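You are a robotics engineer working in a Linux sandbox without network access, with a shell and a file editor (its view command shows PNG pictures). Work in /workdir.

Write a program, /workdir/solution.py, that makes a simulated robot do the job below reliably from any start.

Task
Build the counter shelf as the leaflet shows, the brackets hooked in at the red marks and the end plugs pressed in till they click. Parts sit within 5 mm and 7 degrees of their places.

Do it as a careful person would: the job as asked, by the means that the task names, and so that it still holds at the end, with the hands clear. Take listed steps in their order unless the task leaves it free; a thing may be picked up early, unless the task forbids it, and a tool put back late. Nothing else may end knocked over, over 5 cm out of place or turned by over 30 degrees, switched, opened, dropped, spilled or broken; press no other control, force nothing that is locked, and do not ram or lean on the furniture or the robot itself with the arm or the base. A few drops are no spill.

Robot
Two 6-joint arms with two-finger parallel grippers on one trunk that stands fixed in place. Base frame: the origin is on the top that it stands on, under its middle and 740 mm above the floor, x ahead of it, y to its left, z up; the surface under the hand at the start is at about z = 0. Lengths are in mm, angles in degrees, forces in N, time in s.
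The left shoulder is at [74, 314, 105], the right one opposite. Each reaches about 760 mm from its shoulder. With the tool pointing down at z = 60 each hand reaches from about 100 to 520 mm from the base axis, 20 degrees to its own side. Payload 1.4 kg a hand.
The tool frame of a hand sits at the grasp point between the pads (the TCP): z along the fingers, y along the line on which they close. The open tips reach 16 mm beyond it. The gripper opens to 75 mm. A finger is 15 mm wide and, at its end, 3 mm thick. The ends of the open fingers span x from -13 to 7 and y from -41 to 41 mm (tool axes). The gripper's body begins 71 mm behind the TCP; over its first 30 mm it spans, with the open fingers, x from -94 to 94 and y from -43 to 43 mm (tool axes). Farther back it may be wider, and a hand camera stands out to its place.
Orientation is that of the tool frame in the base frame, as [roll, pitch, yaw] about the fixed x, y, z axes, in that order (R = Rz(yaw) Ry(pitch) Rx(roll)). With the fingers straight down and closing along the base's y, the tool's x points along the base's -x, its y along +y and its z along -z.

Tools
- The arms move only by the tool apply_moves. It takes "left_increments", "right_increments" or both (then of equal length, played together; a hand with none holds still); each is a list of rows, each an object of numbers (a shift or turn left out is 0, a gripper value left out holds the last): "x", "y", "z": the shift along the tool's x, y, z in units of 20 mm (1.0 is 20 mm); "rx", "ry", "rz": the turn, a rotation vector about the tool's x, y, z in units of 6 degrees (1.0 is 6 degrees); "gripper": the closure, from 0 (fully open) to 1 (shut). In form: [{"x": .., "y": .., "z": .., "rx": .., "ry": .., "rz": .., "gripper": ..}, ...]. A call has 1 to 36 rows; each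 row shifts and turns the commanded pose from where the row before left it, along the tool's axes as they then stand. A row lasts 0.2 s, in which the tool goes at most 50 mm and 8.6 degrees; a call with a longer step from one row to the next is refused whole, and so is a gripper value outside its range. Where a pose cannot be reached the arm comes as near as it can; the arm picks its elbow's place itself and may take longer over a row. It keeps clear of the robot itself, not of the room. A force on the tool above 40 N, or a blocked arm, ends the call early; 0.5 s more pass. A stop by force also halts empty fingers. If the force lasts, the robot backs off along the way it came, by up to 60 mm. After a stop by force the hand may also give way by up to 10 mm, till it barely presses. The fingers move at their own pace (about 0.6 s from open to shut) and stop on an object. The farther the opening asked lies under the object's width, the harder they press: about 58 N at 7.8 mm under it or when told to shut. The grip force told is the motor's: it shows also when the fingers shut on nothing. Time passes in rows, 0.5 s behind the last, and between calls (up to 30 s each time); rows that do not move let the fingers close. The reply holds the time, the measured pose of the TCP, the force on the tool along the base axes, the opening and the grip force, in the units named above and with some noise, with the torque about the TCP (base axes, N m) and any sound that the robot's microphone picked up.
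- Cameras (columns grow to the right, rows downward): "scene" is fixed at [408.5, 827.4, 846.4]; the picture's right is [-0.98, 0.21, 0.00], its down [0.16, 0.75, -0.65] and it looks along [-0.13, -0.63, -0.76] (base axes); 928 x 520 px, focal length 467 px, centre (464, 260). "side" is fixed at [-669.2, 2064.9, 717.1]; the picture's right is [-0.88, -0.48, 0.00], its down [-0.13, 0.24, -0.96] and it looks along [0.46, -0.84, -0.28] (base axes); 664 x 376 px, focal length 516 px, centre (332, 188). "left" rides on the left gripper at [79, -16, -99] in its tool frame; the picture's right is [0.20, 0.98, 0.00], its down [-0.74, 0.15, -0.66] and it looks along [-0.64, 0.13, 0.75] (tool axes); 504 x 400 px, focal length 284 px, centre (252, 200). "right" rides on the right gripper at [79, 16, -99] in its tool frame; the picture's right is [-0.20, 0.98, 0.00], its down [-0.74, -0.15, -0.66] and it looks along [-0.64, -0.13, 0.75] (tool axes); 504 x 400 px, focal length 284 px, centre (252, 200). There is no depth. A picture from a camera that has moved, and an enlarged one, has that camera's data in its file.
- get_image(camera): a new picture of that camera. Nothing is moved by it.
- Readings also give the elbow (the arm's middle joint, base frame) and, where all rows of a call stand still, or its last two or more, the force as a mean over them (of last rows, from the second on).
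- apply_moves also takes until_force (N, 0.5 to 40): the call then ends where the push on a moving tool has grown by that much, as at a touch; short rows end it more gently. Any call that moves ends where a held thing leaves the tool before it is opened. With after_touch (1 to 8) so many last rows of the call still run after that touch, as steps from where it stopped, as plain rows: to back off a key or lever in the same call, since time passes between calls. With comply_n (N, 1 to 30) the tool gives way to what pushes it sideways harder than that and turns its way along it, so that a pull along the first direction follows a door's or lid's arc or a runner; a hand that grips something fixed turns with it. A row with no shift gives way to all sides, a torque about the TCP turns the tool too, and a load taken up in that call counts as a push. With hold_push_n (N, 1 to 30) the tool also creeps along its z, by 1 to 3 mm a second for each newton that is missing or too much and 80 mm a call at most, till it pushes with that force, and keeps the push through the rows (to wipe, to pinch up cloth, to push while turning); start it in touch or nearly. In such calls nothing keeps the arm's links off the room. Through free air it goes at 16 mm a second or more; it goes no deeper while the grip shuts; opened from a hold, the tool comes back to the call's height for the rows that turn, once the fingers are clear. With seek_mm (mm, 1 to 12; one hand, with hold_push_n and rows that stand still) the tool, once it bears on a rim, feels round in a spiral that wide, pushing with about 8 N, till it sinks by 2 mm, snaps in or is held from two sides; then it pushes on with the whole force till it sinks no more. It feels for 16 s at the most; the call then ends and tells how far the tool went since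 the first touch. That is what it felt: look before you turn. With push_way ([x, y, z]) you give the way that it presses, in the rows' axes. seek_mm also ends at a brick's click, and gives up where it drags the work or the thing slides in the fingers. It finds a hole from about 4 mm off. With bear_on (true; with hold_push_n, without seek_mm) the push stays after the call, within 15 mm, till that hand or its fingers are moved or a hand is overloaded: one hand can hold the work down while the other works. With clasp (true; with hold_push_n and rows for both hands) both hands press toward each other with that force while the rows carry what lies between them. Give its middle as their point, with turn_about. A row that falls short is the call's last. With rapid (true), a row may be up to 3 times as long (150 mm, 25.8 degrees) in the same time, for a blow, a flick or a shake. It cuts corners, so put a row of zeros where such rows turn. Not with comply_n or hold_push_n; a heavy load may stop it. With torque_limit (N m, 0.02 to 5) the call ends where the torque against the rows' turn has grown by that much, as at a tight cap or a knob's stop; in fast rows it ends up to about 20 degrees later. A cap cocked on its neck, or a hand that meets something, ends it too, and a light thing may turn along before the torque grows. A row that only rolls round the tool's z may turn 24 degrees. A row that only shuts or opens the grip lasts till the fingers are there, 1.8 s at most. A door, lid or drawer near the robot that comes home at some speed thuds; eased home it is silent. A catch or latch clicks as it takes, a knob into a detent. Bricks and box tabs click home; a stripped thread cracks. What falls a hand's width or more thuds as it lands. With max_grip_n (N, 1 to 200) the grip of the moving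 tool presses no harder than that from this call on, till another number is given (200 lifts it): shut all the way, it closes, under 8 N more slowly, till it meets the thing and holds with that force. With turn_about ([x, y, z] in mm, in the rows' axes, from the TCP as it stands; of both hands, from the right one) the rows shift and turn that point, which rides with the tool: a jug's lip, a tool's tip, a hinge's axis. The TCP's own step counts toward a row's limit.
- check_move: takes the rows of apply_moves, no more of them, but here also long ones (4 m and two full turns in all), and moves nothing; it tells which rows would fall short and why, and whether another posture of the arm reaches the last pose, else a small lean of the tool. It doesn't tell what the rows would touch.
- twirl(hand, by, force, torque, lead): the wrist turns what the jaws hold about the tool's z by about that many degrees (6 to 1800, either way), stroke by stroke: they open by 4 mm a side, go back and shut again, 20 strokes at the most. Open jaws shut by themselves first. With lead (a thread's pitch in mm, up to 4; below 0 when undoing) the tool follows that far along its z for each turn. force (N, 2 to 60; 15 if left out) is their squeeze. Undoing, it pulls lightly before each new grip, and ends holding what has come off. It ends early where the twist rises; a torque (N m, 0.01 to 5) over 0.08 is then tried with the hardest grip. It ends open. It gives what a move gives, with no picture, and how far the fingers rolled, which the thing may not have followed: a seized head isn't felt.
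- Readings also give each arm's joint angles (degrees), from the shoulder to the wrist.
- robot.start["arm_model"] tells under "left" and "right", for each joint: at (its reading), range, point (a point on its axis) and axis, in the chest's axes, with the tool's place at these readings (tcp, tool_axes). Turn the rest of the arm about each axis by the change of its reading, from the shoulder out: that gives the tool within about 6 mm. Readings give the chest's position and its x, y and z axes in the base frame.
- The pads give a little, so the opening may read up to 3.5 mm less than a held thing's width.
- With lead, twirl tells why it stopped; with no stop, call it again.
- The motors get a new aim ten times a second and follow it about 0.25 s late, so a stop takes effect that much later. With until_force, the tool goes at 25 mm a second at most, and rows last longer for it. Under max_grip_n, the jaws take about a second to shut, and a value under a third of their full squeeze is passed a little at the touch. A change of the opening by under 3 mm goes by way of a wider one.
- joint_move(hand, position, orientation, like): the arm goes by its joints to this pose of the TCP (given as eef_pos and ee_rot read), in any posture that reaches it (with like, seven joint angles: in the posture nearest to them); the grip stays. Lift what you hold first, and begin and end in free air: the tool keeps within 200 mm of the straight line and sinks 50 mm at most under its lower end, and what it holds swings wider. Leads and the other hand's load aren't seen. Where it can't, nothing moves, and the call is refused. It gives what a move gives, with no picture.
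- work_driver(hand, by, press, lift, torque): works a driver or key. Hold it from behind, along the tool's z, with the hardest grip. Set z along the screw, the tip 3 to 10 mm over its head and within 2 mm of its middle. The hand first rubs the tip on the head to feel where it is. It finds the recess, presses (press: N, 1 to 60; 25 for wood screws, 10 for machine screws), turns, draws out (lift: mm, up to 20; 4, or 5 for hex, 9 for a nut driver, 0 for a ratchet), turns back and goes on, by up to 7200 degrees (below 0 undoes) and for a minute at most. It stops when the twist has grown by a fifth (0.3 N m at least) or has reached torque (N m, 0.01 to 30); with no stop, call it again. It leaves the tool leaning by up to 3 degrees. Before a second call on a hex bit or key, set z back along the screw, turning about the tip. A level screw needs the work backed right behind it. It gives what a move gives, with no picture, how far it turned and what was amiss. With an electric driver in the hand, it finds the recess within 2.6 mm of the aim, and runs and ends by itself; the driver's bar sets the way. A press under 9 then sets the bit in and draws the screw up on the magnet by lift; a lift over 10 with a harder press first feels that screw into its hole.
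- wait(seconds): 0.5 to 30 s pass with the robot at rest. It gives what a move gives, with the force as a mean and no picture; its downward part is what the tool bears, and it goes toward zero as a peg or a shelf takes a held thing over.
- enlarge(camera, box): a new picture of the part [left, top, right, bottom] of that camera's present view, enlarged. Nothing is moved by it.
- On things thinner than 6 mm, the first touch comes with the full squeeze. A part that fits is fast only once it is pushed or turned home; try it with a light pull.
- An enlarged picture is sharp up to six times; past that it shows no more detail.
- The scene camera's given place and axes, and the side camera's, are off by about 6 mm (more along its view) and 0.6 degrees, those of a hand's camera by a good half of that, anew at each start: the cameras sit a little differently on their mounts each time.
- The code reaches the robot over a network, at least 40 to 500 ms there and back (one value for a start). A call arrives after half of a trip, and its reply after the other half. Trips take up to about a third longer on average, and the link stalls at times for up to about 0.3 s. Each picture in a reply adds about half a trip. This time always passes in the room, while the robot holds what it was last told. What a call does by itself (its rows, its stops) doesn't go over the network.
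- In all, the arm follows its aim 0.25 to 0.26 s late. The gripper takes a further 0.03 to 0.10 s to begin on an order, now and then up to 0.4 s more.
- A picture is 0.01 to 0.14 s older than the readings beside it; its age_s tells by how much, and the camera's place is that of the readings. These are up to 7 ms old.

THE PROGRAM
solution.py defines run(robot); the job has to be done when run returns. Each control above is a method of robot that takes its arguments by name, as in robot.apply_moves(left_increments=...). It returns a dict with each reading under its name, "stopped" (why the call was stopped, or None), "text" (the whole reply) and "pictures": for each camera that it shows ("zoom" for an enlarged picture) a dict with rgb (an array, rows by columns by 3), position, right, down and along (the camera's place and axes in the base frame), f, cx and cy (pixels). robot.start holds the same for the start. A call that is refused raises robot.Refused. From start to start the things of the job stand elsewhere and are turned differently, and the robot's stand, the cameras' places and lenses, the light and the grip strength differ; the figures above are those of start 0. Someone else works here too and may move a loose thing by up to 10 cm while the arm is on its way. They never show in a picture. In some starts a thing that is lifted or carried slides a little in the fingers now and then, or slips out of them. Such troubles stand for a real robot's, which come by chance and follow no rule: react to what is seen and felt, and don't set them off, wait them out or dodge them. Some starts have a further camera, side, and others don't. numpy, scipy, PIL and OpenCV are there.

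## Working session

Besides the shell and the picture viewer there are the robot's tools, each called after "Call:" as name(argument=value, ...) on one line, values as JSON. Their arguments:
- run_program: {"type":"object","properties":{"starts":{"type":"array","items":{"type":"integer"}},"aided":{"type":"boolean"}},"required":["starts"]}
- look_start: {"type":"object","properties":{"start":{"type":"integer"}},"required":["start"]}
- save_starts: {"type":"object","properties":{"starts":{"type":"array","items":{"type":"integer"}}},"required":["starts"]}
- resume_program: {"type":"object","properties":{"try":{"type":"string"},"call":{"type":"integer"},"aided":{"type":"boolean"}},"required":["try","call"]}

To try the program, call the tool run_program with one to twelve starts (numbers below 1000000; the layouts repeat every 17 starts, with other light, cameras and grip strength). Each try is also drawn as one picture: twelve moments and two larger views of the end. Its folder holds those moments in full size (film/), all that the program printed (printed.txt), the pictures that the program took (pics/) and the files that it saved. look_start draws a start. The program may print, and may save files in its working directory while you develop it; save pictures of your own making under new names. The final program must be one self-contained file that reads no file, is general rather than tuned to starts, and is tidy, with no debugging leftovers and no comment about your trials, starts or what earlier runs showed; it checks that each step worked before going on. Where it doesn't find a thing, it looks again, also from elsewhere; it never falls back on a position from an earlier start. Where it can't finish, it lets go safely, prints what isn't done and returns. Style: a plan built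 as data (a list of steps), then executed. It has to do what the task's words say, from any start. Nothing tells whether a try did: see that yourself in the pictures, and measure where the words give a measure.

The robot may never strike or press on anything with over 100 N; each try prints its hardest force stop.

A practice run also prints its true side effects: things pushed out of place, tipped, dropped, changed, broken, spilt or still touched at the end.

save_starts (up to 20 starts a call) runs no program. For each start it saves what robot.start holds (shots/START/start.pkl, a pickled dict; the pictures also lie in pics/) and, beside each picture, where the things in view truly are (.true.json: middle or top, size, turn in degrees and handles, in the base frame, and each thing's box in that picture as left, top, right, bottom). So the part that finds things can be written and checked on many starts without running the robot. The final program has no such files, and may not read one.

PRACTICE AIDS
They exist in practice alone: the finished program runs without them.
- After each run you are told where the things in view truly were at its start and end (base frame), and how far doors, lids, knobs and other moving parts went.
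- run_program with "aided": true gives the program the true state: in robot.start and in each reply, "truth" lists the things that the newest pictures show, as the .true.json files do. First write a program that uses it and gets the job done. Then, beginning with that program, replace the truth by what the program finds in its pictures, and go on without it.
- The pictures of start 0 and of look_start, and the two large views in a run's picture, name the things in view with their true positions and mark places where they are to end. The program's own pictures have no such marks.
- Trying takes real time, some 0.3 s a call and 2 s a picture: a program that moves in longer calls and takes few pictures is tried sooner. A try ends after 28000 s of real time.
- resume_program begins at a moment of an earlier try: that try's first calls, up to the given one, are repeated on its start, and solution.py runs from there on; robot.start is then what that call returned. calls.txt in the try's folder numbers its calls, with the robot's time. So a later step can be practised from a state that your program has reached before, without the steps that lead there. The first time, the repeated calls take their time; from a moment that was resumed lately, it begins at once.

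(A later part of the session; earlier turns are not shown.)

```bash
cd /workdir; wc -l src/*.py; cat src/a_math.py src/e_arm.py
```

```text
   112 src/a_math.py
   109 src/b_shapes.py
   115 src/c_parts.py
   432 src/d_vision.py
   184 src/e_arm.py
   282 src/f_motion.py
   220 src/g_world.py
   452 src/g_xsurvey.py
   253 src/h_grasps.py
   307 src/i_skills.py
   165 src/j_plinth.py
   141 src/k_plan.py
  2772 total
import collections
import contextlib
import copy
import functools
import itertools
import re

import cv2
import numpy as np
from scipy.sparse import coo_matrix
from scipy.sparse.csgraph import dijkstra
from scipy.spatial import ConvexHull
from scipy.spatial.transform import Rotation


# ---------------------------------------------------------------------------
# Poses (4 x 4 matrices; mm and degrees)
# ---------------------------------------------------------------------------

def rot(vector):
    """The rotation matrix of a rotation vector."""
    return cv2.Rodrigues(np.radians(np.asarray(vector, float)))[0]


def rotvec(matrix):
    return np.degrees(Rotation.from_matrix(matrix[..., :3, :3]).as_rotvec())


def pose(position=(0, 0, 0), rotation=None):
    T = np.eye(4)
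    T[:3, 3] = position
    if rotation is not None:
        T[:3, :3] = rotation
    return T


def shift(x=0.0, y=0.0, z=0.0):
    return pose((x, y, z))


def turn(x=0.0, y=0.0, z=0.0):
    """Turns about the fixed x, y and z axes, in that order."""
    return pose(rotation=rot((0, 0, z)) @ rot((0, y, 0)) @ rot((x, 0, 0)))


def level(x, y, z, yaw):
    return shift(x, y, z) @ turn(z=yaw)


def inv(T):
    return pose(-T[:3, :3].T @ T[:3, 3], T[:3, :3].T)


def apply(T, points):
    return np.asarray(points, float) @ T[:3, :3].T + T[:3, 3]


def norm(v):
    return np.linalg.norm(v, axis=-1)


def unit(v):
    v = np.asarray(v, float)
    return v / (norm(v)[..., None] + 1e-12)


def frame(position, z, y):
    """The pose (or poses) with this z axis, and the y axis as near to y as can be."""
    z = unit(z)
    x = unit(np.cross(y, z))
    T = np.tile(np.eye(4), (*x.shape[:-1], 1, 1))
    T[..., :3, 0], T[..., :3, 1], T[..., :3, 2], T[..., :3, 3] = x, np.cross(z, x), z, position
    return T


def nudged(T, twist, pivot):
    """T turned by twist[3:] about the pivot and shifted by twist[:3]."""
    R = rot(twist[3:])
    return pose(pivot + twist[:3] - R @ pivot, R) @ T


def difference(A, B, point=(0, 0, 0)):
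    """The shift of a point of A, and the turn, that bring A to B."""
    return np.r_[apply(B, point) - apply(A, point), rotvec(B[:3, :3] @ A[:3, :3].T)]


def blend(A, B, share):
    return nudged(A, share * difference(A, B), A[:3, 3])


def screws(T):
    """For shifts along and turns about a frame's axes: the shift at the base's origin, and the turn (6 x 6)."""
    S = np.zeros((6, 6))
    S[:3, :3] = S[3:, 3:] = T[:3, :3]
    S[:3, 3:] = np.radians(np.cross(T[:3, 3], T[:3, :3].T)).T
    return S


def sway(points):
    """How points move with a screw (points x 3 x 6)."""
    turned = np.radians(np.cross(np.eye(3), points[:, None])).transpose(0, 2, 1)
    return np.concatenate([np.broadcast_to(np.eye(3), turned.shape), turned], 2)


def heading(T, axis=0):
    return np.degrees(np.arctan2(T[1, axis], T[0, axis]))


def wrap(angle):
    return (angle + 180) % 360 - 180


# ---------------------------------------------------------------------------
# The arms: kinematics and bulk
# ---------------------------------------------------------------------------

LOW = np.array([-145, -80, 24, -87, -87, -117.0])
HIGH = np.array([145, 110, 168, 87, 87, 117.0])
JOINT_AXES = (2, 1, 1, 1, 2, 0)
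LINKS = [np.eye(4), shift(20), shift(z=264) @ turn(y=-90), shift(245, 0, 60), shift(74), np.eye(4)]
TOOL = turn(y=90) @ shift(44, 0, 166.3)
WEIGHTS = [(1, (0, 0, 132), 13.7), (2, (120, 0, 55), 9.8), (3, (45, 0, 20), 4.4), (4, (10, 0, 0), 3.9), (6, (-35, 0, -110), 7.4)]
FLEX = np.array([0, 0.05, 0.06, 0.44, 0.66, 0])                 # degrees per N m, not read by the motors
BACKLASH = np.array([0.2, 0.08, 0.02, 0.07, 0.11, 0.08])        # degrees
FRICTION = np.array([0.45, 0.6, 0.4, 1.2, 1.2, 1.1])            # degrees by which a joint trails its aim
DRAG = np.array([0, 0.11, 0.13, 0, 0, 0])                       # more of it, per N m that the joint bears
DROOP = np.array([0, 0.05, 0.02, 0.2, 0, 0])                    # degrees per N m by which a motor rests below its aim
GIVE = np.degrees(1 / np.array([80, 80, 80, 10, 10, 10.0]))     # degrees per N m by which a motor yields
GROUP = 10


def link_frames(q):
    """The frames of the six links and of the tool, from the shoulder (postures x 7 x 4 x 4)."""
    q = np.radians(np.reshape(q, (-1, 6)))
    frames, T = np.empty((len(q), 7, 4, 4)), np.eye(4)
    for k, axis in enumerate(JOINT_AXES):
        R, i, j = np.tile(np.eye(4), (len(q), 1, 1)), (axis + 1) % 3, (axis + 2) % 3
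        R[:, i, i] = R[:, j, j] = np.cos(q[:, k])
        R[:, j, i], R[:, i, j] = np.sin(q[:, k]), -np.sin(q[:, k])
        frames[:, k] = T = T @ LINKS[k] @ R
    frames[:, 6] = T @ TOOL
    return frames


def tool_pose(q):
    return link_frames(q)[:, 6].reshape(*np.shape(q)[:-1], 4, 4)


def joints(T):
    """The joint angles for tool poses; NaN where a pose is out of reach."""
    x, y, z = (T[..., :3, k] for k in range(3))
    wrist = T[..., :3, 3] - 166.3 * z - 44 * x
    base = np.arctan2(wrist[..., 1], wrist[..., 0])
    out = np.stack([np.cos(base), np.sin(base), 0 * base], -1)
    left = np.cross((0, 0, 1), out)
    yaw = np.arcsin(np.clip((z * left).sum(-1), -1, 1))
    pitch = np.arctan2(-z[..., 2], (z * out).sum(-1))
    roll = np.arctan2((x * left).sum(-1), (y * left).sum(-1))
    radius = np.hypot(wrist[..., 0], wrist[..., 1])
    u, w = radius - 20 - 74 * np.cos(pitch), wrist[..., 2] + 74 * np.sin(pitch)
    forearm = np.hypot(245, 60)
    cosine = (u * u + w * w - 264 ** 2 - forearm ** 2) / (2 * 264 * forearm)
    bend = np.arccos(np.where((abs(cosine) < 1) & (radius > 90), cosine, np.nan))
    shoulder = np.arctan2(u, w) - np.arctan2(forearm * np.sin(bend), 264 + forearm * np.cos(bend))
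    elbow = bend + np.arctan2(60, 245)
    return wrap(np.degrees(np.stack([base, shoulder, elbow, pitch + np.pi / 2 - shoulder - elbow, yaw, roll], -1)))


def leeway(q):
    """How far the joints are from their nearest limit."""
    return np.nan_to_num(np.minimum(q - LOW, HIGH - q).min(-1), nan=-99)


def joint_screws(frames):
    """The screw of a degree of each joint (6 x 6)."""
    axes = frames[range(6), :3, JOINT_AXES]
    return np.vstack([np.radians(np.cross(frames[:6, :3, 3], axes)).T, axes.T])


def torques(frames, point, force):
    """The joint torques (N m) of a force (N) at a point."""
    return np.asarray(force) @ sway(np.array([point]))[0] @ joint_screws(frames) * (0.18 / np.pi)


def gravity(frames):
    """The joint torques of the arm's own weight."""
    return sum(torques(frames, apply(frames[link], point), (0, 0, -weight)) * (np.arange(6) <= link)
               for link, point, weight in WEIGHTS)


def friction(q):
    """By how much each joint trails its aim in a posture."""
    return FRICTION + DRAG * abs(gravity(link_frames(q)[0]))


class Linkage(Body):
    """The joints of an arm. Its six freedoms are the errors of their angles."""

    def __init__(self, base, links):
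        super().__init__("joints", parent=base)
        self.links, self.angles, self.errors = links, np.zeros(6), np.array([-0.1, 0.2, 0, 0, 1.0, 0.1])

    @property
    def setting(self):
        return self.errors

    def displace(self, setting, twist):
        self.errors = setting + twist
        self.frames = link_frames(self.angles + self.errors)[0]
        self.local = self.frames[6]
        for link, T in zip(self.links, self.frames):
            link.local = T

    def screws(self):
        return joint_screws(self.parent.pose @ self.frames)


def rods(side):
    """The arm's bulk: (link, one end, other end, radius); link 6 is the tool."""
    return [(0, (0, 0, -70), (10, 0, 0), 46), (1, (0, 0, 0), (0, 0, 264), 44), (2, (0, 0, 0), (55, 0, 55), 50),
            (2, (45, 0, 58), (245, 0, 60), 38), (3, (0, 0, 0), (70, 0, 35), 38), (4, (0, 0, 0), (30, 0, 0), 33),
            (6, (-44, 0, -115), (-44, 0, -165), 31), (6, (-82, 0, -90), (-82, 0, -100), 15),
            (6, (-5, -8 * side, -121), (70, -18 * side, -121), 11), (6, (85, -18 * side, -107), (89, -18 * side, -111), 18)]


def rod_piece(a, b, radius):
    a, b = np.array(a, float), np.array(b, float)
    T = frame(a, b - a, (0.01, 1, 0.02))
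    ends = (-0.8 * radius, norm(b - a) + 0.8 * radius)
    return apply(T, np.vstack([ring(0, 0, z, 1.04 * radius) for z in ends])), GREY, 0


def finger_shape(s, levels, creased=True):
    """The finger on the side s of the tool's y, from (range of x, thickness, z); its pad lies at y = 0."""
    levels = [(x, (0, thickness * s), z) for x, thickness, z in levels]
    return Shape([(layers(a, b), GREY, 0) for a, b in zip(levels, levels[1:])], creased=creased)


FINGERS = {s: finger_shape(s, [((-7, 7), 3.2, 16), ((-29, 8), 7, -13), ((-45, 8), 15, -32), ((-66, 8), 20, -43),
                               ((-94, 8), 23, -49), ((-94, 8), 26, -68)]) for s in (-1, 1)}
TIPS = {s: finger_shape(s, [((-6.2, 5.7), 2.5, 14.3), ((-28, 7.5), 6.3, -14.3), ((-39.1, 7.1), 14, -32)], False)
        for s in (-1, 1)}
PALM = Shape([(box((-95, 10), 43, (-90, -63)), GREY, 0)])


def thinned(points, spacing):
    """Some of the points, about this far apart; the first ones are preferred."""
    kept, distance = [], np.full(len(points), np.inf)
    while distance.max() > 0.7 * spacing:
        kept.append(points[distance.argmax()])
        distance = np.minimum(distance, norm(points - kept[-1]))
    return np.array(kept)


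def grouped(balls):
    """Balls (x, y, z, radius) in groups of near neighbours (groups x GROUP x 4)."""
    if len(balls) <= GROUP:
        return balls[None, np.arange(GROUP) % len(balls)]
    balls = balls[np.argsort(balls[:, np.ptp(balls[:, :3], axis=0).argmax()])]
    half = GROUP * int(np.ceil(len(balls) / GROUP / 2))
    return np.vstack([grouped(balls[:half]), grouped(balls[half:])])


@functools.cache
def shell(shape):
    """Groups of points all over a shape."""
    points = thinned(np.vstack([shape.corners, shape.point, shape.skin]), np.clip(shape.radius / 6, 6, 18))
    return grouped(np.column_stack([points, np.zeros(len(points))]))


def moved(T, balls):
    """Balls under poses (poses x ... x 4)."""
    T = np.reshape(T, (-1, 4, 4))
    centres = (balls[..., :3].reshape(-1, 3) @ T[:, :3, :3].transpose(0, 2, 1) + T[:, None, :3, 3])
    centres = centres.reshape(len(T), *balls.shape[:-1], 3)
    return np.concatenate([centres, np.broadcast_to(balls[..., 3:], (*centres.shape[:-1], 1))], -1)


def clearance(groups, frames, planes, enough=25.0):
    """For each pose, how far groups of balls that ride on it stay from the solids, up to enough."""
    frames = np.reshape(frames, (-1, 4, 4))
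    result = np.full(len(frames), enough)
    centres = (groups[..., :3].min(1) + groups[..., :3].max(1)) / 2
    radii = (norm(groups[..., :3] - centres[:, None]) + groups[..., 3]).max(1)
    middle = centres.mean(0)
    reach = (norm(centres - middle) + radii).max() + enough
    places = frames[:, :3, :3] @ middle + frames[:, :3, 3]
    which, piece = np.nonzero((places @ planes[:, :, :3].transpose(1, 2, 0) + planes[:, :, 3].T[:, None]).max(0) < reach)
    local = (planes[piece] @ frames[which]).transpose(1, 0, 2).astype(np.float32)
    pair, group = np.nonzero((local[..., :3] @ centres.T.astype(np.float32) + local[..., 3:]).max(0) < radii + enough)
    near, balls = local.transpose(1, 0, 2)[pair], groups[group].astype(np.float32)
    distance = (near[..., :3] @ balls[..., :3].transpose(0, 2, 1) + near[..., 3:]).max(1) - balls[..., 3]
    np.minimum.at(result, which[pair], distance.min(1, initial=enough))
    return result
```

```bash
cd /workdir; cat src/f_motion.py
```

```text
class Failed(Exception):
    """A step didn't work."""


class Lost(Failed):
    """A thing isn't where it was."""


class Arm:
    """One arm: where it is, where it may go, and the calls that move it."""

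    def __init__(self, world, name, side):
        self.world, self.name, self.side = world, name, side
        self.shoulder = shift(60, 300 * side, 105.1)
        self.base = Body("base", None, self.shoulder @ shift(1.3, -1.3, -1.2) @ turn(y=-0.96))
        self.links = [Body("link", Shape([rod_piece(*r[1:]) for r in rods(side) if r[0] == k]), parent=self.base) for k in range(5)]
        self.linkage = Linkage(self.base, self.links)
        self.hand = Body(name + " hand", PALM, parent=self.linkage)
        self.fingers = [Body("finger", FINGERS[s], parent=self.hand) for s in (-1, 1)]
        self.wrist = Body("link", Shape([rod_piece(*r[1:]) for r in rods(side) if r[0] == 6]), parent=self.hand)
        self.balls = {}
        for link, a, b, radius in rods(side)[1:]:
            centres = np.linspace(a, b, 2 + int(norm(np.subtract(a, b)) / (0.8 * radius)))
            self.balls.setdefault(link, []).extend([*c, radius] for c in centres)
        self.balls = {link: grouped(np.array(balls, float)) for link, balls in self.balls.items()}
        self.held, self.rough, self.shut = None, False, False
        self.motors, self.command, self.bias, self.carrying = None, None, np.zeros(6), np.zeros(3)
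        self.rest = np.array([30 * side, -35, 90, 60, 0, 0.0])
        self.tremor = np.array([side, 1, -1, 1, side, side])
        start, belief = world.robot.start, world.belief
        self.read(start)
        picture = start["pictures"][name]
        self.camera = Body(name, None, inv(self.shoulder @ self.reading) @ camera_pose(picture), self.hand)
        self.lens = Lens(picture, self.camera)
        belief.loosen(self.base, (3.5, 2, 2, 0.25, 0.3, 0.25))
        belief.loosen(self.linkage, (0.3, 0.3, 0.3, 0.5, 1.3, 1.6))
        belief.loosen(self.hand, (0.7, 0.25))
        belief.loosen(self.camera, (3.8, 0.35))
        shared = np.zeros(len(belief.cov))
        shared[belief.own(self.base)][[0, 2]], shared[belief.own(self.linkage)][3] = (13, -2.5), 3.5
        belief.cov += np.outer(shared, shared)

    def read(self, reply):
        self.reading = inv(self.shoulder) @ shift(*reply[self.name + "_eef_pos"]) @ turn(*reply[self.name + "_ee_rot"])
        told, exact = reply[self.name + "_joint angles"], joints(self.reading)
        told = np.array([-self.side * told[0], told[1], told[3], told[4], self.side * (told[5] - 90), -self.side * told[6]])
        self.motors = exact if abs(exact - told).max() < 0.3 else told
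        self.gap, self.force = reply[self.name + "_finger_gap"], np.array(reply[self.name + "_ft_force"])
        if self.command is None:
            self.command = self.reading
        lag = np.nan_to_num((self.motors - joints(self.command)) / friction(self.motors)).clip(-1, 1)
        self.linkage.angles = self.motors + FLEX * gravity(link_frames(self.motors)[0]) + BACKLASH * lag
        self.linkage.displace(self.linkage.errors, 0)
        for finger, s in zip(self.fingers, (-1, 1)):
            finger.local = shift(y=s * self.gap / 2)

    def stirred(self, before):
        """After a move from a posture: what was known of the hand's own small error fades."""
        keep = np.exp(-self.sweep(self.motors, before) / 250) * 0.93
        self.hand.local = blend(np.eye(4), self.hand.local, keep)
        self.world.belief.loosen(self.hand, np.sqrt(1 - keep ** 2) * np.array([0.7, 0.25]), keep=keep)
        if self.held:
            self.world.belief.loosen(self.held, (0.4, 0.05, 0.4, 0.1, 0.5, 0.1), self.hand.pose)

    @property
    def q(self):
        return self.linkage.angles + self.linkage.errors

    @property
    def bodies(self):
        return [self.hand, self.wrist, *self.fingers, *self.links]

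    @property
    def other(self):
        return self.world.arms[self.world.arms[0] is self]

    def hand_at(self, T, gap):
        """The hand's bodies as they would stand at a pose."""
        places = [T, T] + [T @ shift(y=s * min(gap, 75) / 2) for s in (-1, 1)]
        return [Body(b.name, b.shape, place) for b, place in zip(self.bodies, places)]

    def ghost(self, q, gap=None):
        """The arm's bodies as they would stand in a posture."""
        frames = self.base.pose @ link_frames(q)[0]
        return self.hand_at(frames[6], self.gap if gap is None else gap) + [Body(b.name, b.shape, T) for b, T in zip(self.links, frames)]

    def posture(self, T):
        return joints(inv(self.base.pose) @ T)

    def leeway(self, q):
        return leeway(q - self.linkage.errors)

    def hand_balls(self, gap):
        fingers = [moved(shift(y=s * min(gap, 75) / 2), shell(FINGERS[s]))[0] for s in (-1, 1)]
        return np.vstack([self.balls[6], shell(PALM), *fingers])

    def room(self, q, blockers, gap=None, load=None, enough=25.0, hand=True):
        """How far the arm, with a load (groups of balls in the tool frame), stays from the solids and from itself."""
        frames = self.base.pose @ link_frames(q)
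        hand = self.hand_balls(self.gap if gap is None else gap) if hand else self.balls[6]
        hand = hand if load is None else np.vstack([hand, load])
        rooms = [clearance(hand, frames[:, 6], blockers, enough)]
        rooms += [clearance(self.balls[k], frames[:, k], blockers, enough) for k in range(1, 5)]
        rooms += [clearance(balls, np.linalg.solve(frames[:, k], frames[:, 6]), self.links[k].shape.planes) + enough - 17
                  for k, balls in enumerate((hand, hand, load)) if balls is not None]
        return np.min(rooms, 0)

    def apart(self, q, ghost, gap, enough=40.0):
        """How far the arm stays from the other arm's ghost; links count as bulkier than they are, as the robot wants."""
        frames = self.base.pose @ link_frames(q)
        balls = self.hand_balls(gap)
        rooms = [clearance(balls, frames[:, 6], solids(ghost[:4]), enough), clearance(balls, frames[:, 6], solids(ghost[4:]), enough + 22) - 22]
        return np.min(rooms + [clearance(self.balls[k], frames[:, k], solids(ghost), enough + 22) - 22 for k in range(1, 5)], 0)

    def empty(self):
        """Whether the fingers have shut on nothing."""
        return self.gap < 5

    def load(self):
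        return moved(self.held.local, shell(self.held.shape))[0] if self.held else None

    def sweep(self, a, b):
        """About how far (mm) the fastest point of the arm goes between postures."""
        return norm((b - a) * (8, 8, 6, 4.5, 3.5, 3.5 if self.held else 2))

    def height(self, q, load):
        """The lowest point of the hand and its load."""
        balls = np.vstack([self.hand_balls(self.gap)] + ([] if load is None else [load])).reshape(-1, 4)
        T = self.base.pose @ tool_pose(q)
        return (T[:, 2, :3] @ balls[:, :3].T - balls[:, 3]).min(1) + T[:, 2, 3]

    def route(self, goal, margin=22, high=100):
        """Postures from the present one to the goal, joined by free straight stretches that keep high."""
        blockers, load, start = self.world.blockers(self), self.load(), self.q
        ends, lows = self.room([start, goal], blockers, load=load), self.height([start, goal], load)

        def free(a, b):
            q = np.linspace(a, b, 2 + int(self.sweep(a, b) / 12))[1:]
            gone = np.column_stack([self.sweep(q, start), self.sweep(q, goal)])
            bad = self.room(q, blockers, load=load) < np.minimum(margin, (ends + 0.1 * gone).min(1) - 1.5)
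            bad |= self.height(q, load) < np.minimum(high, (lows + 0.15 * gone).min(1) - 12)
            bad |= np.isnan(joints(tool_pose(q - self.linkage.errors))[:, 1])
            return q[:np.append(bad, True).argmax()], len(q)

        def joined(a, b):
            q, count = free(a, b)
            return len(q) == count

        if joined(start, goal):
            return [start, goal]
        trees = [[[start]], [[goal]]]
        for attempt in range(700):
            target = start + RANDOM.random() * (goal - start) + (0, -15, -10, 0, 0, 0)
            target = target + RANDOM.standard_normal(6) * (15 + attempt / 14)
            if attempt % 3 == 2:
                tree = trees[1 - attempt % 2]
                target = tree[RANDOM.integers(len(tree))][-1] + RANDOM.standard_normal(6) * (5, 5, 6, 9, 9, 12)
            target = np.clip(target, LOW + 4 + self.linkage.errors, HIGH - 4 + self.linkage.errors)
            found = []
            for tree in (trees if attempt % 2 else trees[::-1]):
                branch = tree[self.sweep(np.array([b[-1] for b in tree]), target).argmin()]
                q, count = free(branch[-1], target)
                if not len(q):
                    break
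                tree += [branch + [p] for p in q[::-1][::10]][::-1]
                found.append(len(q) == count)
                target = q[-1]
            if found[1:] == [True]:
                break
        else:
            raise Failed(f"no free way for the {self.name} arm")
        path = trees[0][-1] + trees[1][-1][-2::-1]
        for _ in range(14):
            i, j = sorted(RANDOM.integers(len(path) - 1, size=2))
            a, b = (path[k] + RANDOM.random() * (path[k + 1] - path[k]) for k in (i, j))
            if i < j and joined(a, b):
                path = path[:i + 1] + [a, b] + path[j + 1:]
        return path

    def led(self, aims):
        """The aims, with each joint led by as much as it will trail."""
        lead, result = np.nan_to_num(joints(self.command) - self.motors), []
        limits = np.linspace(friction(aims[0]), friction(aims[-1]), len(aims))
        for q, step, limit in zip(aims, np.diff(aims, axis=0, prepend=aims[:1]), limits):
            lead = (lead + 2 * step).clip(-limit, limit)
            result.append(q + lead)
        return np.array(result)

    def paced(self, path, mm=35.0, degrees=7.0):
        """The aims for a path, easing in and out."""
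        path = [self.aim(q) for q in path]
        q = self.led(np.vstack([np.linspace(a, b, 2 + int(self.sweep(a, b) / 6)) for a, b in zip(path, path[1:])]))
        T = tool_pose(q)
        turned = norm(rotvec(T[1:, :3, :3] @ T[:-1, :3, :3].transpose(0, 2, 1)))
        steps = np.max([norm(np.diff(T[:, :3, 3], axis=0)) / mm, turned / degrees, abs(np.diff(q, axis=0)).max(1) / 11], 0)
        done = np.r_[0, np.cumsum(steps + 1e-9)]
        pace = np.ones(int(np.ceil(done[-1] + 2.2)))
        pace[[1, -2]], pace[[0, -1]] = 0.65, 0.25
        return np.column_stack([np.interp(np.cumsum(pace) / pace.sum() * done[-1], done, column) for column in q.T])

    def aim(self, q, push=0):
        """The motor angles to command for a posture, bearing the load and pushing at its middle, else at the TCP."""
        frames = link_frames(q)[0]
        point = apply(frames[6] @ self.held.local, self.held.centre) if self.held else frames[6, :3, 3]
        bearing = torques(frames, point, (0, 0, PARTS[self.held.name].weight if self.held else 0))
        pushing = torques(frames, point, np.broadcast_to(push, 3))
        return q - self.linkage.errors - (FLEX + DROOP) * gravity(frames) + GIVE * bearing + (GIVE + FLEX) * pushing

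    def rows(self, aims):
        """The rows that command these motor angles, one after the other."""
        rows = []
        for T in tool_pose(np.clip(aims, LOW - 0.8, HIGH + 0.8)):
            step, self.command = inv(self.command) @ T, T
            rows.append(dict(zip(("x", "y", "z", "rx", "ry", "rz"), np.r_[step[:3, 3] / 20, rotvec(step) / 6].tolist())))
        return rows

    def stand_off(self, T):
        """A pose near T, and in a straight line from it, that leaves room for a coarse move."""
        lengths, ways = np.array([5, 10, 16, 24, 32, 44, 58, 74]), unit(grid(*[(0, -1, 1)] * 3))
        ways = np.vstack([ways, -T[:3, 2]])
        q = self.posture(np.array([[shift(*way * length) @ T for way in ways] for length in lengths]))
        within = self.leeway(q) > 1.5
        room = np.full(within.shape, -99.0)
        room[within] = self.room(q[within], self.world.blockers(self), load=self.load())
        score = np.where(np.minimum.accumulate(room) > room[0, 0] - 0.5, np.minimum(room, 21), -99) - 0.06 * lengths[:, None]
        length, way = np.unravel_index(score.argmax(), score.shape)
        return self.base.pose @ tool_pose(q[length, way]) if score.max() > -50 else T

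    def go(self, goal):
        """Moves to a posture by a free way. It may end some millimetres off."""
        if self.room(self.q, self.world.blockers(self), load=self.load())[0] < 14:
            self.glide(self.stand_off(self.hand.pose), pace=4, strength=1.6, fade=4)
        self.world.play({self: self.paced(self.route(goal))})
        self.bias *= 0.4

    def line(self, T, push=0, pace=3.0, strength=2.6, fade=10):
        """The aims for a straight move that ends with a push. A fading tremor keeps the joints from sticking."""
        start = self.hand.pose
        way = difference(start, T)
        count = int(max(norm(way[:3]), 3 * norm(way[3:])) / pace) + 1
        q = self.posture(np.array([blend(start, T, (k + 1) / count) for k in range(count)]) @ inv(self.hand.local))
        if self.leeway(q).min() < -1:
            raise Failed(f"out of the {self.name} arm's reach")
        aims, limit = np.array([self.aim(p, self.carrying) for p in q]), friction(q[-1])
        lead = 0.6 * np.clip(q - self.q, -limit, limit)
        pushing = np.linspace(aims[-1], self.aim(q[-1], self.carrying + push), 5 if np.any(push) else 1)
        aims = np.vstack([aims + lead, pushing[1:], pushing[[-1] * (fade + 1)]])
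        size = np.r_[np.full(len(aims) - fade - 1, min(2.0, strength)), np.linspace(strength, 0.9, fade), 0]
        return aims + self.bias + (size * (-1) ** np.arange(len(aims))[::-1])[:, None] * self.tremor * limit

    def glide(self, T, **options):
        self.world.play({self: self.line(T, **options)}, rapid=True)
        return difference(self.hand.pose, T)

    def hover(self, T, **options):
        """Glides to a pose in free air, and aims the better from now on for how far off it ends."""
        miss = self.glide(T, **options)
        self.learn(T)
        return miss

    def learn(self, T, share=0.45):
        off = np.nan_to_num(self.posture(T @ inv(self.hand.local)) - self.q)
        self.bias = np.clip(0.9 * self.bias + share * off, -2.5, 2.5)

    def set_gap(self, gap):
        if gap == 0 or self.shut or abs(self.gap - gap) > 2:
            self.shut = gap == 0
            if self.sweep(joints(self.command), self.motors) > 12:
                self.world.play({self: self.motors[None]}, rapid=True)
            self.world.call("apply_moves", **{self.name + "_increments": [{"gripper": 1 - min(gap, 75) / 75}]})
            self.realign_if_short()

    def realign_if_short(self):
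        if self.name + " hand out of reach" in self.world.text:
            self.realign()

    def realign(self):
        """Makes the robot's commanded pose and the one kept here the same again."""
        self.command = tool_pose(self.aim(self.q))
        T = self.shoulder @ self.command
        angles = Rotation.from_matrix(T[:3, :3]).as_euler("xyz", degrees=True)
        self.world.call("joint_move", hand=self.name, position=T[:3, 3].tolist(), orientation=angles.tolist())
```

```bash
cd /workdir; cat src/g_world.py
```

```text
# ---------------------------------------------------------------------------
# The world: the robot, the things around it, and looking at them
# ---------------------------------------------------------------------------

def upright_axes(body):
    """The base frame's axes at a body's middle."""
    return shift(*body.middle)


def trunk(margin):
    return [rod_piece((0, 0, 80), (-130, 0, 500), 30 + margin), (np.vstack([ring(0, 0, z, 53 + margin) for z in (0, 72 + margin)]), GREY, 0)]


class World:
    def __init__(self, robot):
        self.robot, self.belief, self.things, self.clicked = robot, Belief(), [], False
        self.arms = [Arm(self, "left", 1), Arm(self, "right", -1)]
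        self.camera = Body("scene", None, camera_pose(robot.start["pictures"]["scene"]))
        self.lens = Lens(robot.start["pictures"]["scene"], self.camera)
        self.belief.loosen(self.camera, (6, 6, 10, 0.6, 0.6, 0.6))
        self.first_doubt = self.belief.cov.copy()
        plates = [(box((22, 98), (y - 102, y + 102), (0, 4)), GREY, 0) for y in (-300, 300)]
        self.table = Body("table", Shape([(box((-150, 900), 1200, (-40, 0)), WOOD, 0), *plates]))
        self.plates = Body("plates", Shape(plates))
        self.guard = Body("guard", Shape(trunk(11)))
        self.furnish(560, box((190, 900), 1200, (0, 105)), layers(((350, 900), (-280, 420), 0), ((485, 900), (-280, 420), 275)))

    def furnish(self, wall, *unexplored):
        self.room = Body("room", Shape([(corners, GREY, 0) for corners in (box((wall, wall + 80), 1200, (0, 900)), *unexplored)] + trunk(0)))

    def set_wall(self):
        """The wall stands just behind the trays and the leaflet."""
        behind = {"left tray": 255, "right tray": 255, "leaflet": 125}
        self.furnish(np.median([b.middle[0] + behind[b.name] for b in self.things if b.name in behind]))

    def add(self, kind, T, spread, parent=None):
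        body = Body(kind, SHAPES[kind], T, parent)
        self.things.append(body)
        self.belief.loosen(body, spread, upright_axes(body))
        return body

    def find(self, kind):
        return [b for b in self.things if b.name == kind]

    def remove(self, body):
        self.belief.forget(body)
        self.things.remove(body)

    def holder(self, body):
        return next((arm for arm in self.arms if arm.held is body), None)

    def is_built(self, body):
        """Whether it bears another part, or is borne by one."""
        return body.parent in self.things or any(b.parent is body for b in self.things)

    def blockers(self, arm, without=()):
        """All that an arm must keep clear of."""
        things = [b for b in self.things if b is not arm.held]
        return solids([b for b in [self.table, self.room, self.guard, *things, *arm.other.bodies] if b not in without])

    def call(self, name, **arguments):
        try:
            reply = getattr(self.robot, name)(**arguments)
        except self.robot.Refused as refusal:
            raise Failed(f"{name} was refused: {refusal}") from refusal
        self.text = reply["text"]
        for sound in re.findall("snap|click|pop", self.text.partition("heard:")[2]):
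            self.clicked = sound != "pop"
        if "left_eef_pos" in reply:
            for arm in self.arms:
                before = arm.motors
                arm.read(reply)
                if arm.name + "_increments" in arguments or arm.sweep(arm.motors, before) > 3:
                    arm.stirred(before)
        return reply

    def send(self, name, aims, **options):
        """A call with rows that command motor angles."""
        if not all(np.isfinite(a).all() for a in aims.values()):
            raise Failed("out of reach")
        commands = {arm: arm.command for arm in aims}
        rows = {arm.name + "_increments": arm.rows(a) for arm, a in aims.items()}
        try:
            return self.call(name, **rows, **options)
        except Failed:
            name = None
            raise
        finally:
            for arm in aims if name != "apply_moves" else ():
                arm.command = commands[arm]

    def play(self, aims, **options):
        """Commands the motors of one arm or both, row by row."""
        count = max(len(a) for a in aims.values())
        shares = np.linspace(0, 1, min(count, 30) + 1)[1:]
        self.send("check_move", {arm: a[np.round(shares * (len(a) - 1)).astype(int)] for arm, a in aims.items()})
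        if "fall short" in self.text:
            raise Failed(self.text)
        for rows in np.array_split(np.arange(count), (count + 35) // 36):
            stopped = self.send("apply_moves", {arm: a[np.minimum(rows, len(a) - 1)] for arm, a in aims.items()}, **options)["stopped"]
            if stopped:
                for arm in aims:
                    arm.command = arm.reading
                raise Failed(stopped)
            for arm in aims:
                arm.realign_if_short()

    def scenery(self, eye):
        """What can hide things from a camera; eye is an arm or the world itself."""
        robot = [b for arm in self.arms for b in arm.bodies if arm is not eye or b is not arm.wrist]
        return [*self.things, *robot, self.plates]

    def view(self, eye, spot=None, width=None):
        """A new picture, or one enlarged to show a width (mm) around a spot."""
        name = eye.camera.name
        if spot is None:
            return View(self.call("get_image", camera=name)["pictures"][name], eye.camera)
        (pixel,), (depth,) = eye.lens.project([spot])
        size = eye.lens.size * np.clip(width * eye.lens.f / depth / eye.lens.size[1], 0.2, 0.8)
        corner = np.clip(pixel - size / 2, 0, eye.lens.size - size)
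        zoom = self.call("enlarge", camera=name, box=[int(v) for v in (*corner, *(corner + size))])
        return View(zoom["pictures"]["zoom"], eye.camera)

    def digest(self, eye, view, wanted=()):
        """Fits what is known to a view, with a wider search for wanted things. Gives the things that it bears out."""
        belief, scene = self.belief, self.scenery(eye)
        shown = [b for b in self.things if b.name != "leaflet" and view.shows(view.project(apply(b.pose, b.shape.point[::5]))[0], -30).any()]
        for body in shown:
            belief.loosen(body, (0.06, 0.03))
        doubts = {b: belief.doubt(b, None if b.parent is None else b.parent) for b in shown}
        known = [b for b in shown if doubts[b] < 2.5 + min(doubts.values())]
        seen = [o.body for o in belief.fit(view, known, scene)]
        for body in shown:
            if body not in known:
                seen += [o.body for o in belief.fit(view, [body], scene, 0.5, 3)]
        for body in wanted:
            for size in (3, 8) if body in shown and body not in seen and not self.is_built(body) else ():
                start = belief.snapshot()
                self.unsettle(body, size)
                if belief.fit(view, [body], scene, 0.55, 3):
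                    seen.append(body)
                    break
                belief.restore(start)
        return seen

    def unsettle(self, body, size):
        """Allows for a thing having moved by about this many mm."""
        arm = self.holder(body)
        if arm:
            self.belief.loosen(body, size * np.array([1, 0.5, 1, 1.2, 1.2, 1.2] if arm.rough else [1, 0.05, 1, 0.1, 1.2, 0.1]), arm.hand.pose)
        elif body.parent is None:
            tilt = 0.01 if body.name in FIXTURES else 0.2
            self.belief.loosen(body, size * np.array([1, 1, tilt, tilt, tilt, 40 / (20 + body.shape.radius)]), upright_axes(body))
        else:
            self.belief.loosen(body, (0.6 * size, 30 * size / (20 + body.shape.radius)))

    def look(self, eye, wanted=(), spots=(), width=90):
        """Looks with a camera, and closer at some spots. Gives the things that it saw."""
        seen = self.digest(eye, self.view(eye), wanted) if eye is not self or not len(spots) else []
        blockers = screens([b for b in self.scenery(eye) if b not in wanted])
        for spot in spots:
            if eye.lens.shows(eye.lens.project([spot])[0])[0] and not hidden(eye.camera.pose[:3, 3], spot[None], blockers, 25)[0]:
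                seen += self.digest(eye, self.view(eye, spot, width), [b for b in wanted if b not in seen and eye is not self])
        return seen

    def find_fingers(self, arm):
        """Finds how the hand's camera sits, from where it sees the fingertips."""
        tips = [Body("tip", TIPS[s], shift(y=s * arm.gap / 2), arm.hand) for s in (-1, 1)]
        view = self.view(arm, apply(arm.hand.pose, (-5, 0, 0)), 100)
        return len(self.belief.fit(view, tips, tips, 0.5)) == 2

    def viewpoints(self, arm, targets, span, rise, ghosts=(), count=40):
        """Free postures in which the arm's camera looks at one of the targets; rise favours those from above."""
        found, others = np.zeros((0, 6)), solids([*arm.other.bodies, *ghosts])
        for spare in (15, 10, 5, 0):
            way = unit(RANDOM.standard_normal((6000, 3)) + (0, 0, rise * (0.5 + spare / 30)))
            eyes = targets[RANDOM.integers(len(targets), size=6000)] + way * RANDOM.uniform(span[0], span[1] + 150 - 10 * spare, (6000, 1))
            q = arm.posture(frame(eyes, -way, RANDOM.standard_normal((6000, 3))) @ turn(x=-17) @ inv(arm.camera.local))
            q = q[(arm.leeway(q) > 3) & (eyes[:, 2] > 60)][:400]
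            q = q[arm.room(q, self.blockers(arm), enough=45) > 24 + spare] if len(q) else q
            q = q[arm.room(q, others, enough=65) > 42 + spare] if len(q) else q
            found = np.vstack([found, q])[:count]
            if len(found) > count / 2:
                break
        return found

    def previews(self, arm, q):
        """For each posture, the lens and what would screen its view."""
        lens, others = copy.copy(arm.lens), screens([b for b in self.scenery(arm) if b not in arm.bodies])
        for T in arm.base.pose @ tool_pose(q):
            lens.camera, hand = Body("camera", None, T @ arm.camera.local), arm.hand_at(T, arm.gap)
            yield lens, [np.vstack(pair) for pair in zip(others, screens(hand[:1] + hand[2:]))]

    def lookouts(self, arm, points, worth):
        """Postures from which the arm's camera sees most of some points, with what that is worth, the best first."""
        q = self.viewpoints(arm, points[RANDOM.choice(len(points), 500, p=worth / worth.sum())], (230, 450), 1.8, count=70)
        q = q[arm.height(q, None) > 105] if len(q) else q
        values = np.array([lens.sight(points, hiding) @ worth for lens, hiding in self.previews(arm, q)]) / (1 + arm.sweep(q, arm.q) / 6000)
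        return [(values[k], arm, q[k]) for k in np.argsort(-values)[:3]]

    def vantages(self, arm, spots, bodies, ghosts=()):
        """Postures from which the arm's camera tells where the bodies are at some spots, the best first."""
        q, costs = self.viewpoints(arm, np.vstack([spots, np.mean(spots, 0)]), (130, 330), 0.5, ghosts), []
        for lens, hiding in self.previews(arm, q):
            cost = 0.0
            for body in bodies:
                at_spot = screws(shift(*min(spots, key=lambda s: norm(s - body.middle))))
                info = at_spot.T @ Outline(lens, body, hiding, 120).evidence()[0] @ at_spot
                spread = np.diag(np.linalg.inv(info + np.eye(6) / 4))
                cost += spread[:3].sum() + 0.5 * spread[3:].sum()
            costs.append(cost)
        return q[np.argsort(np.array(costs) * (1 + arm.sweep(q, arm.q) / 3000))][:3]

    def send_to(self, arm, postures):
        """Moves an arm to the first of some postures that it can get to. Gives whether there was one."""
        for q in postures:
            with contextlib.suppress(Failed):
                arm.go(q)
                return True
        return False
```

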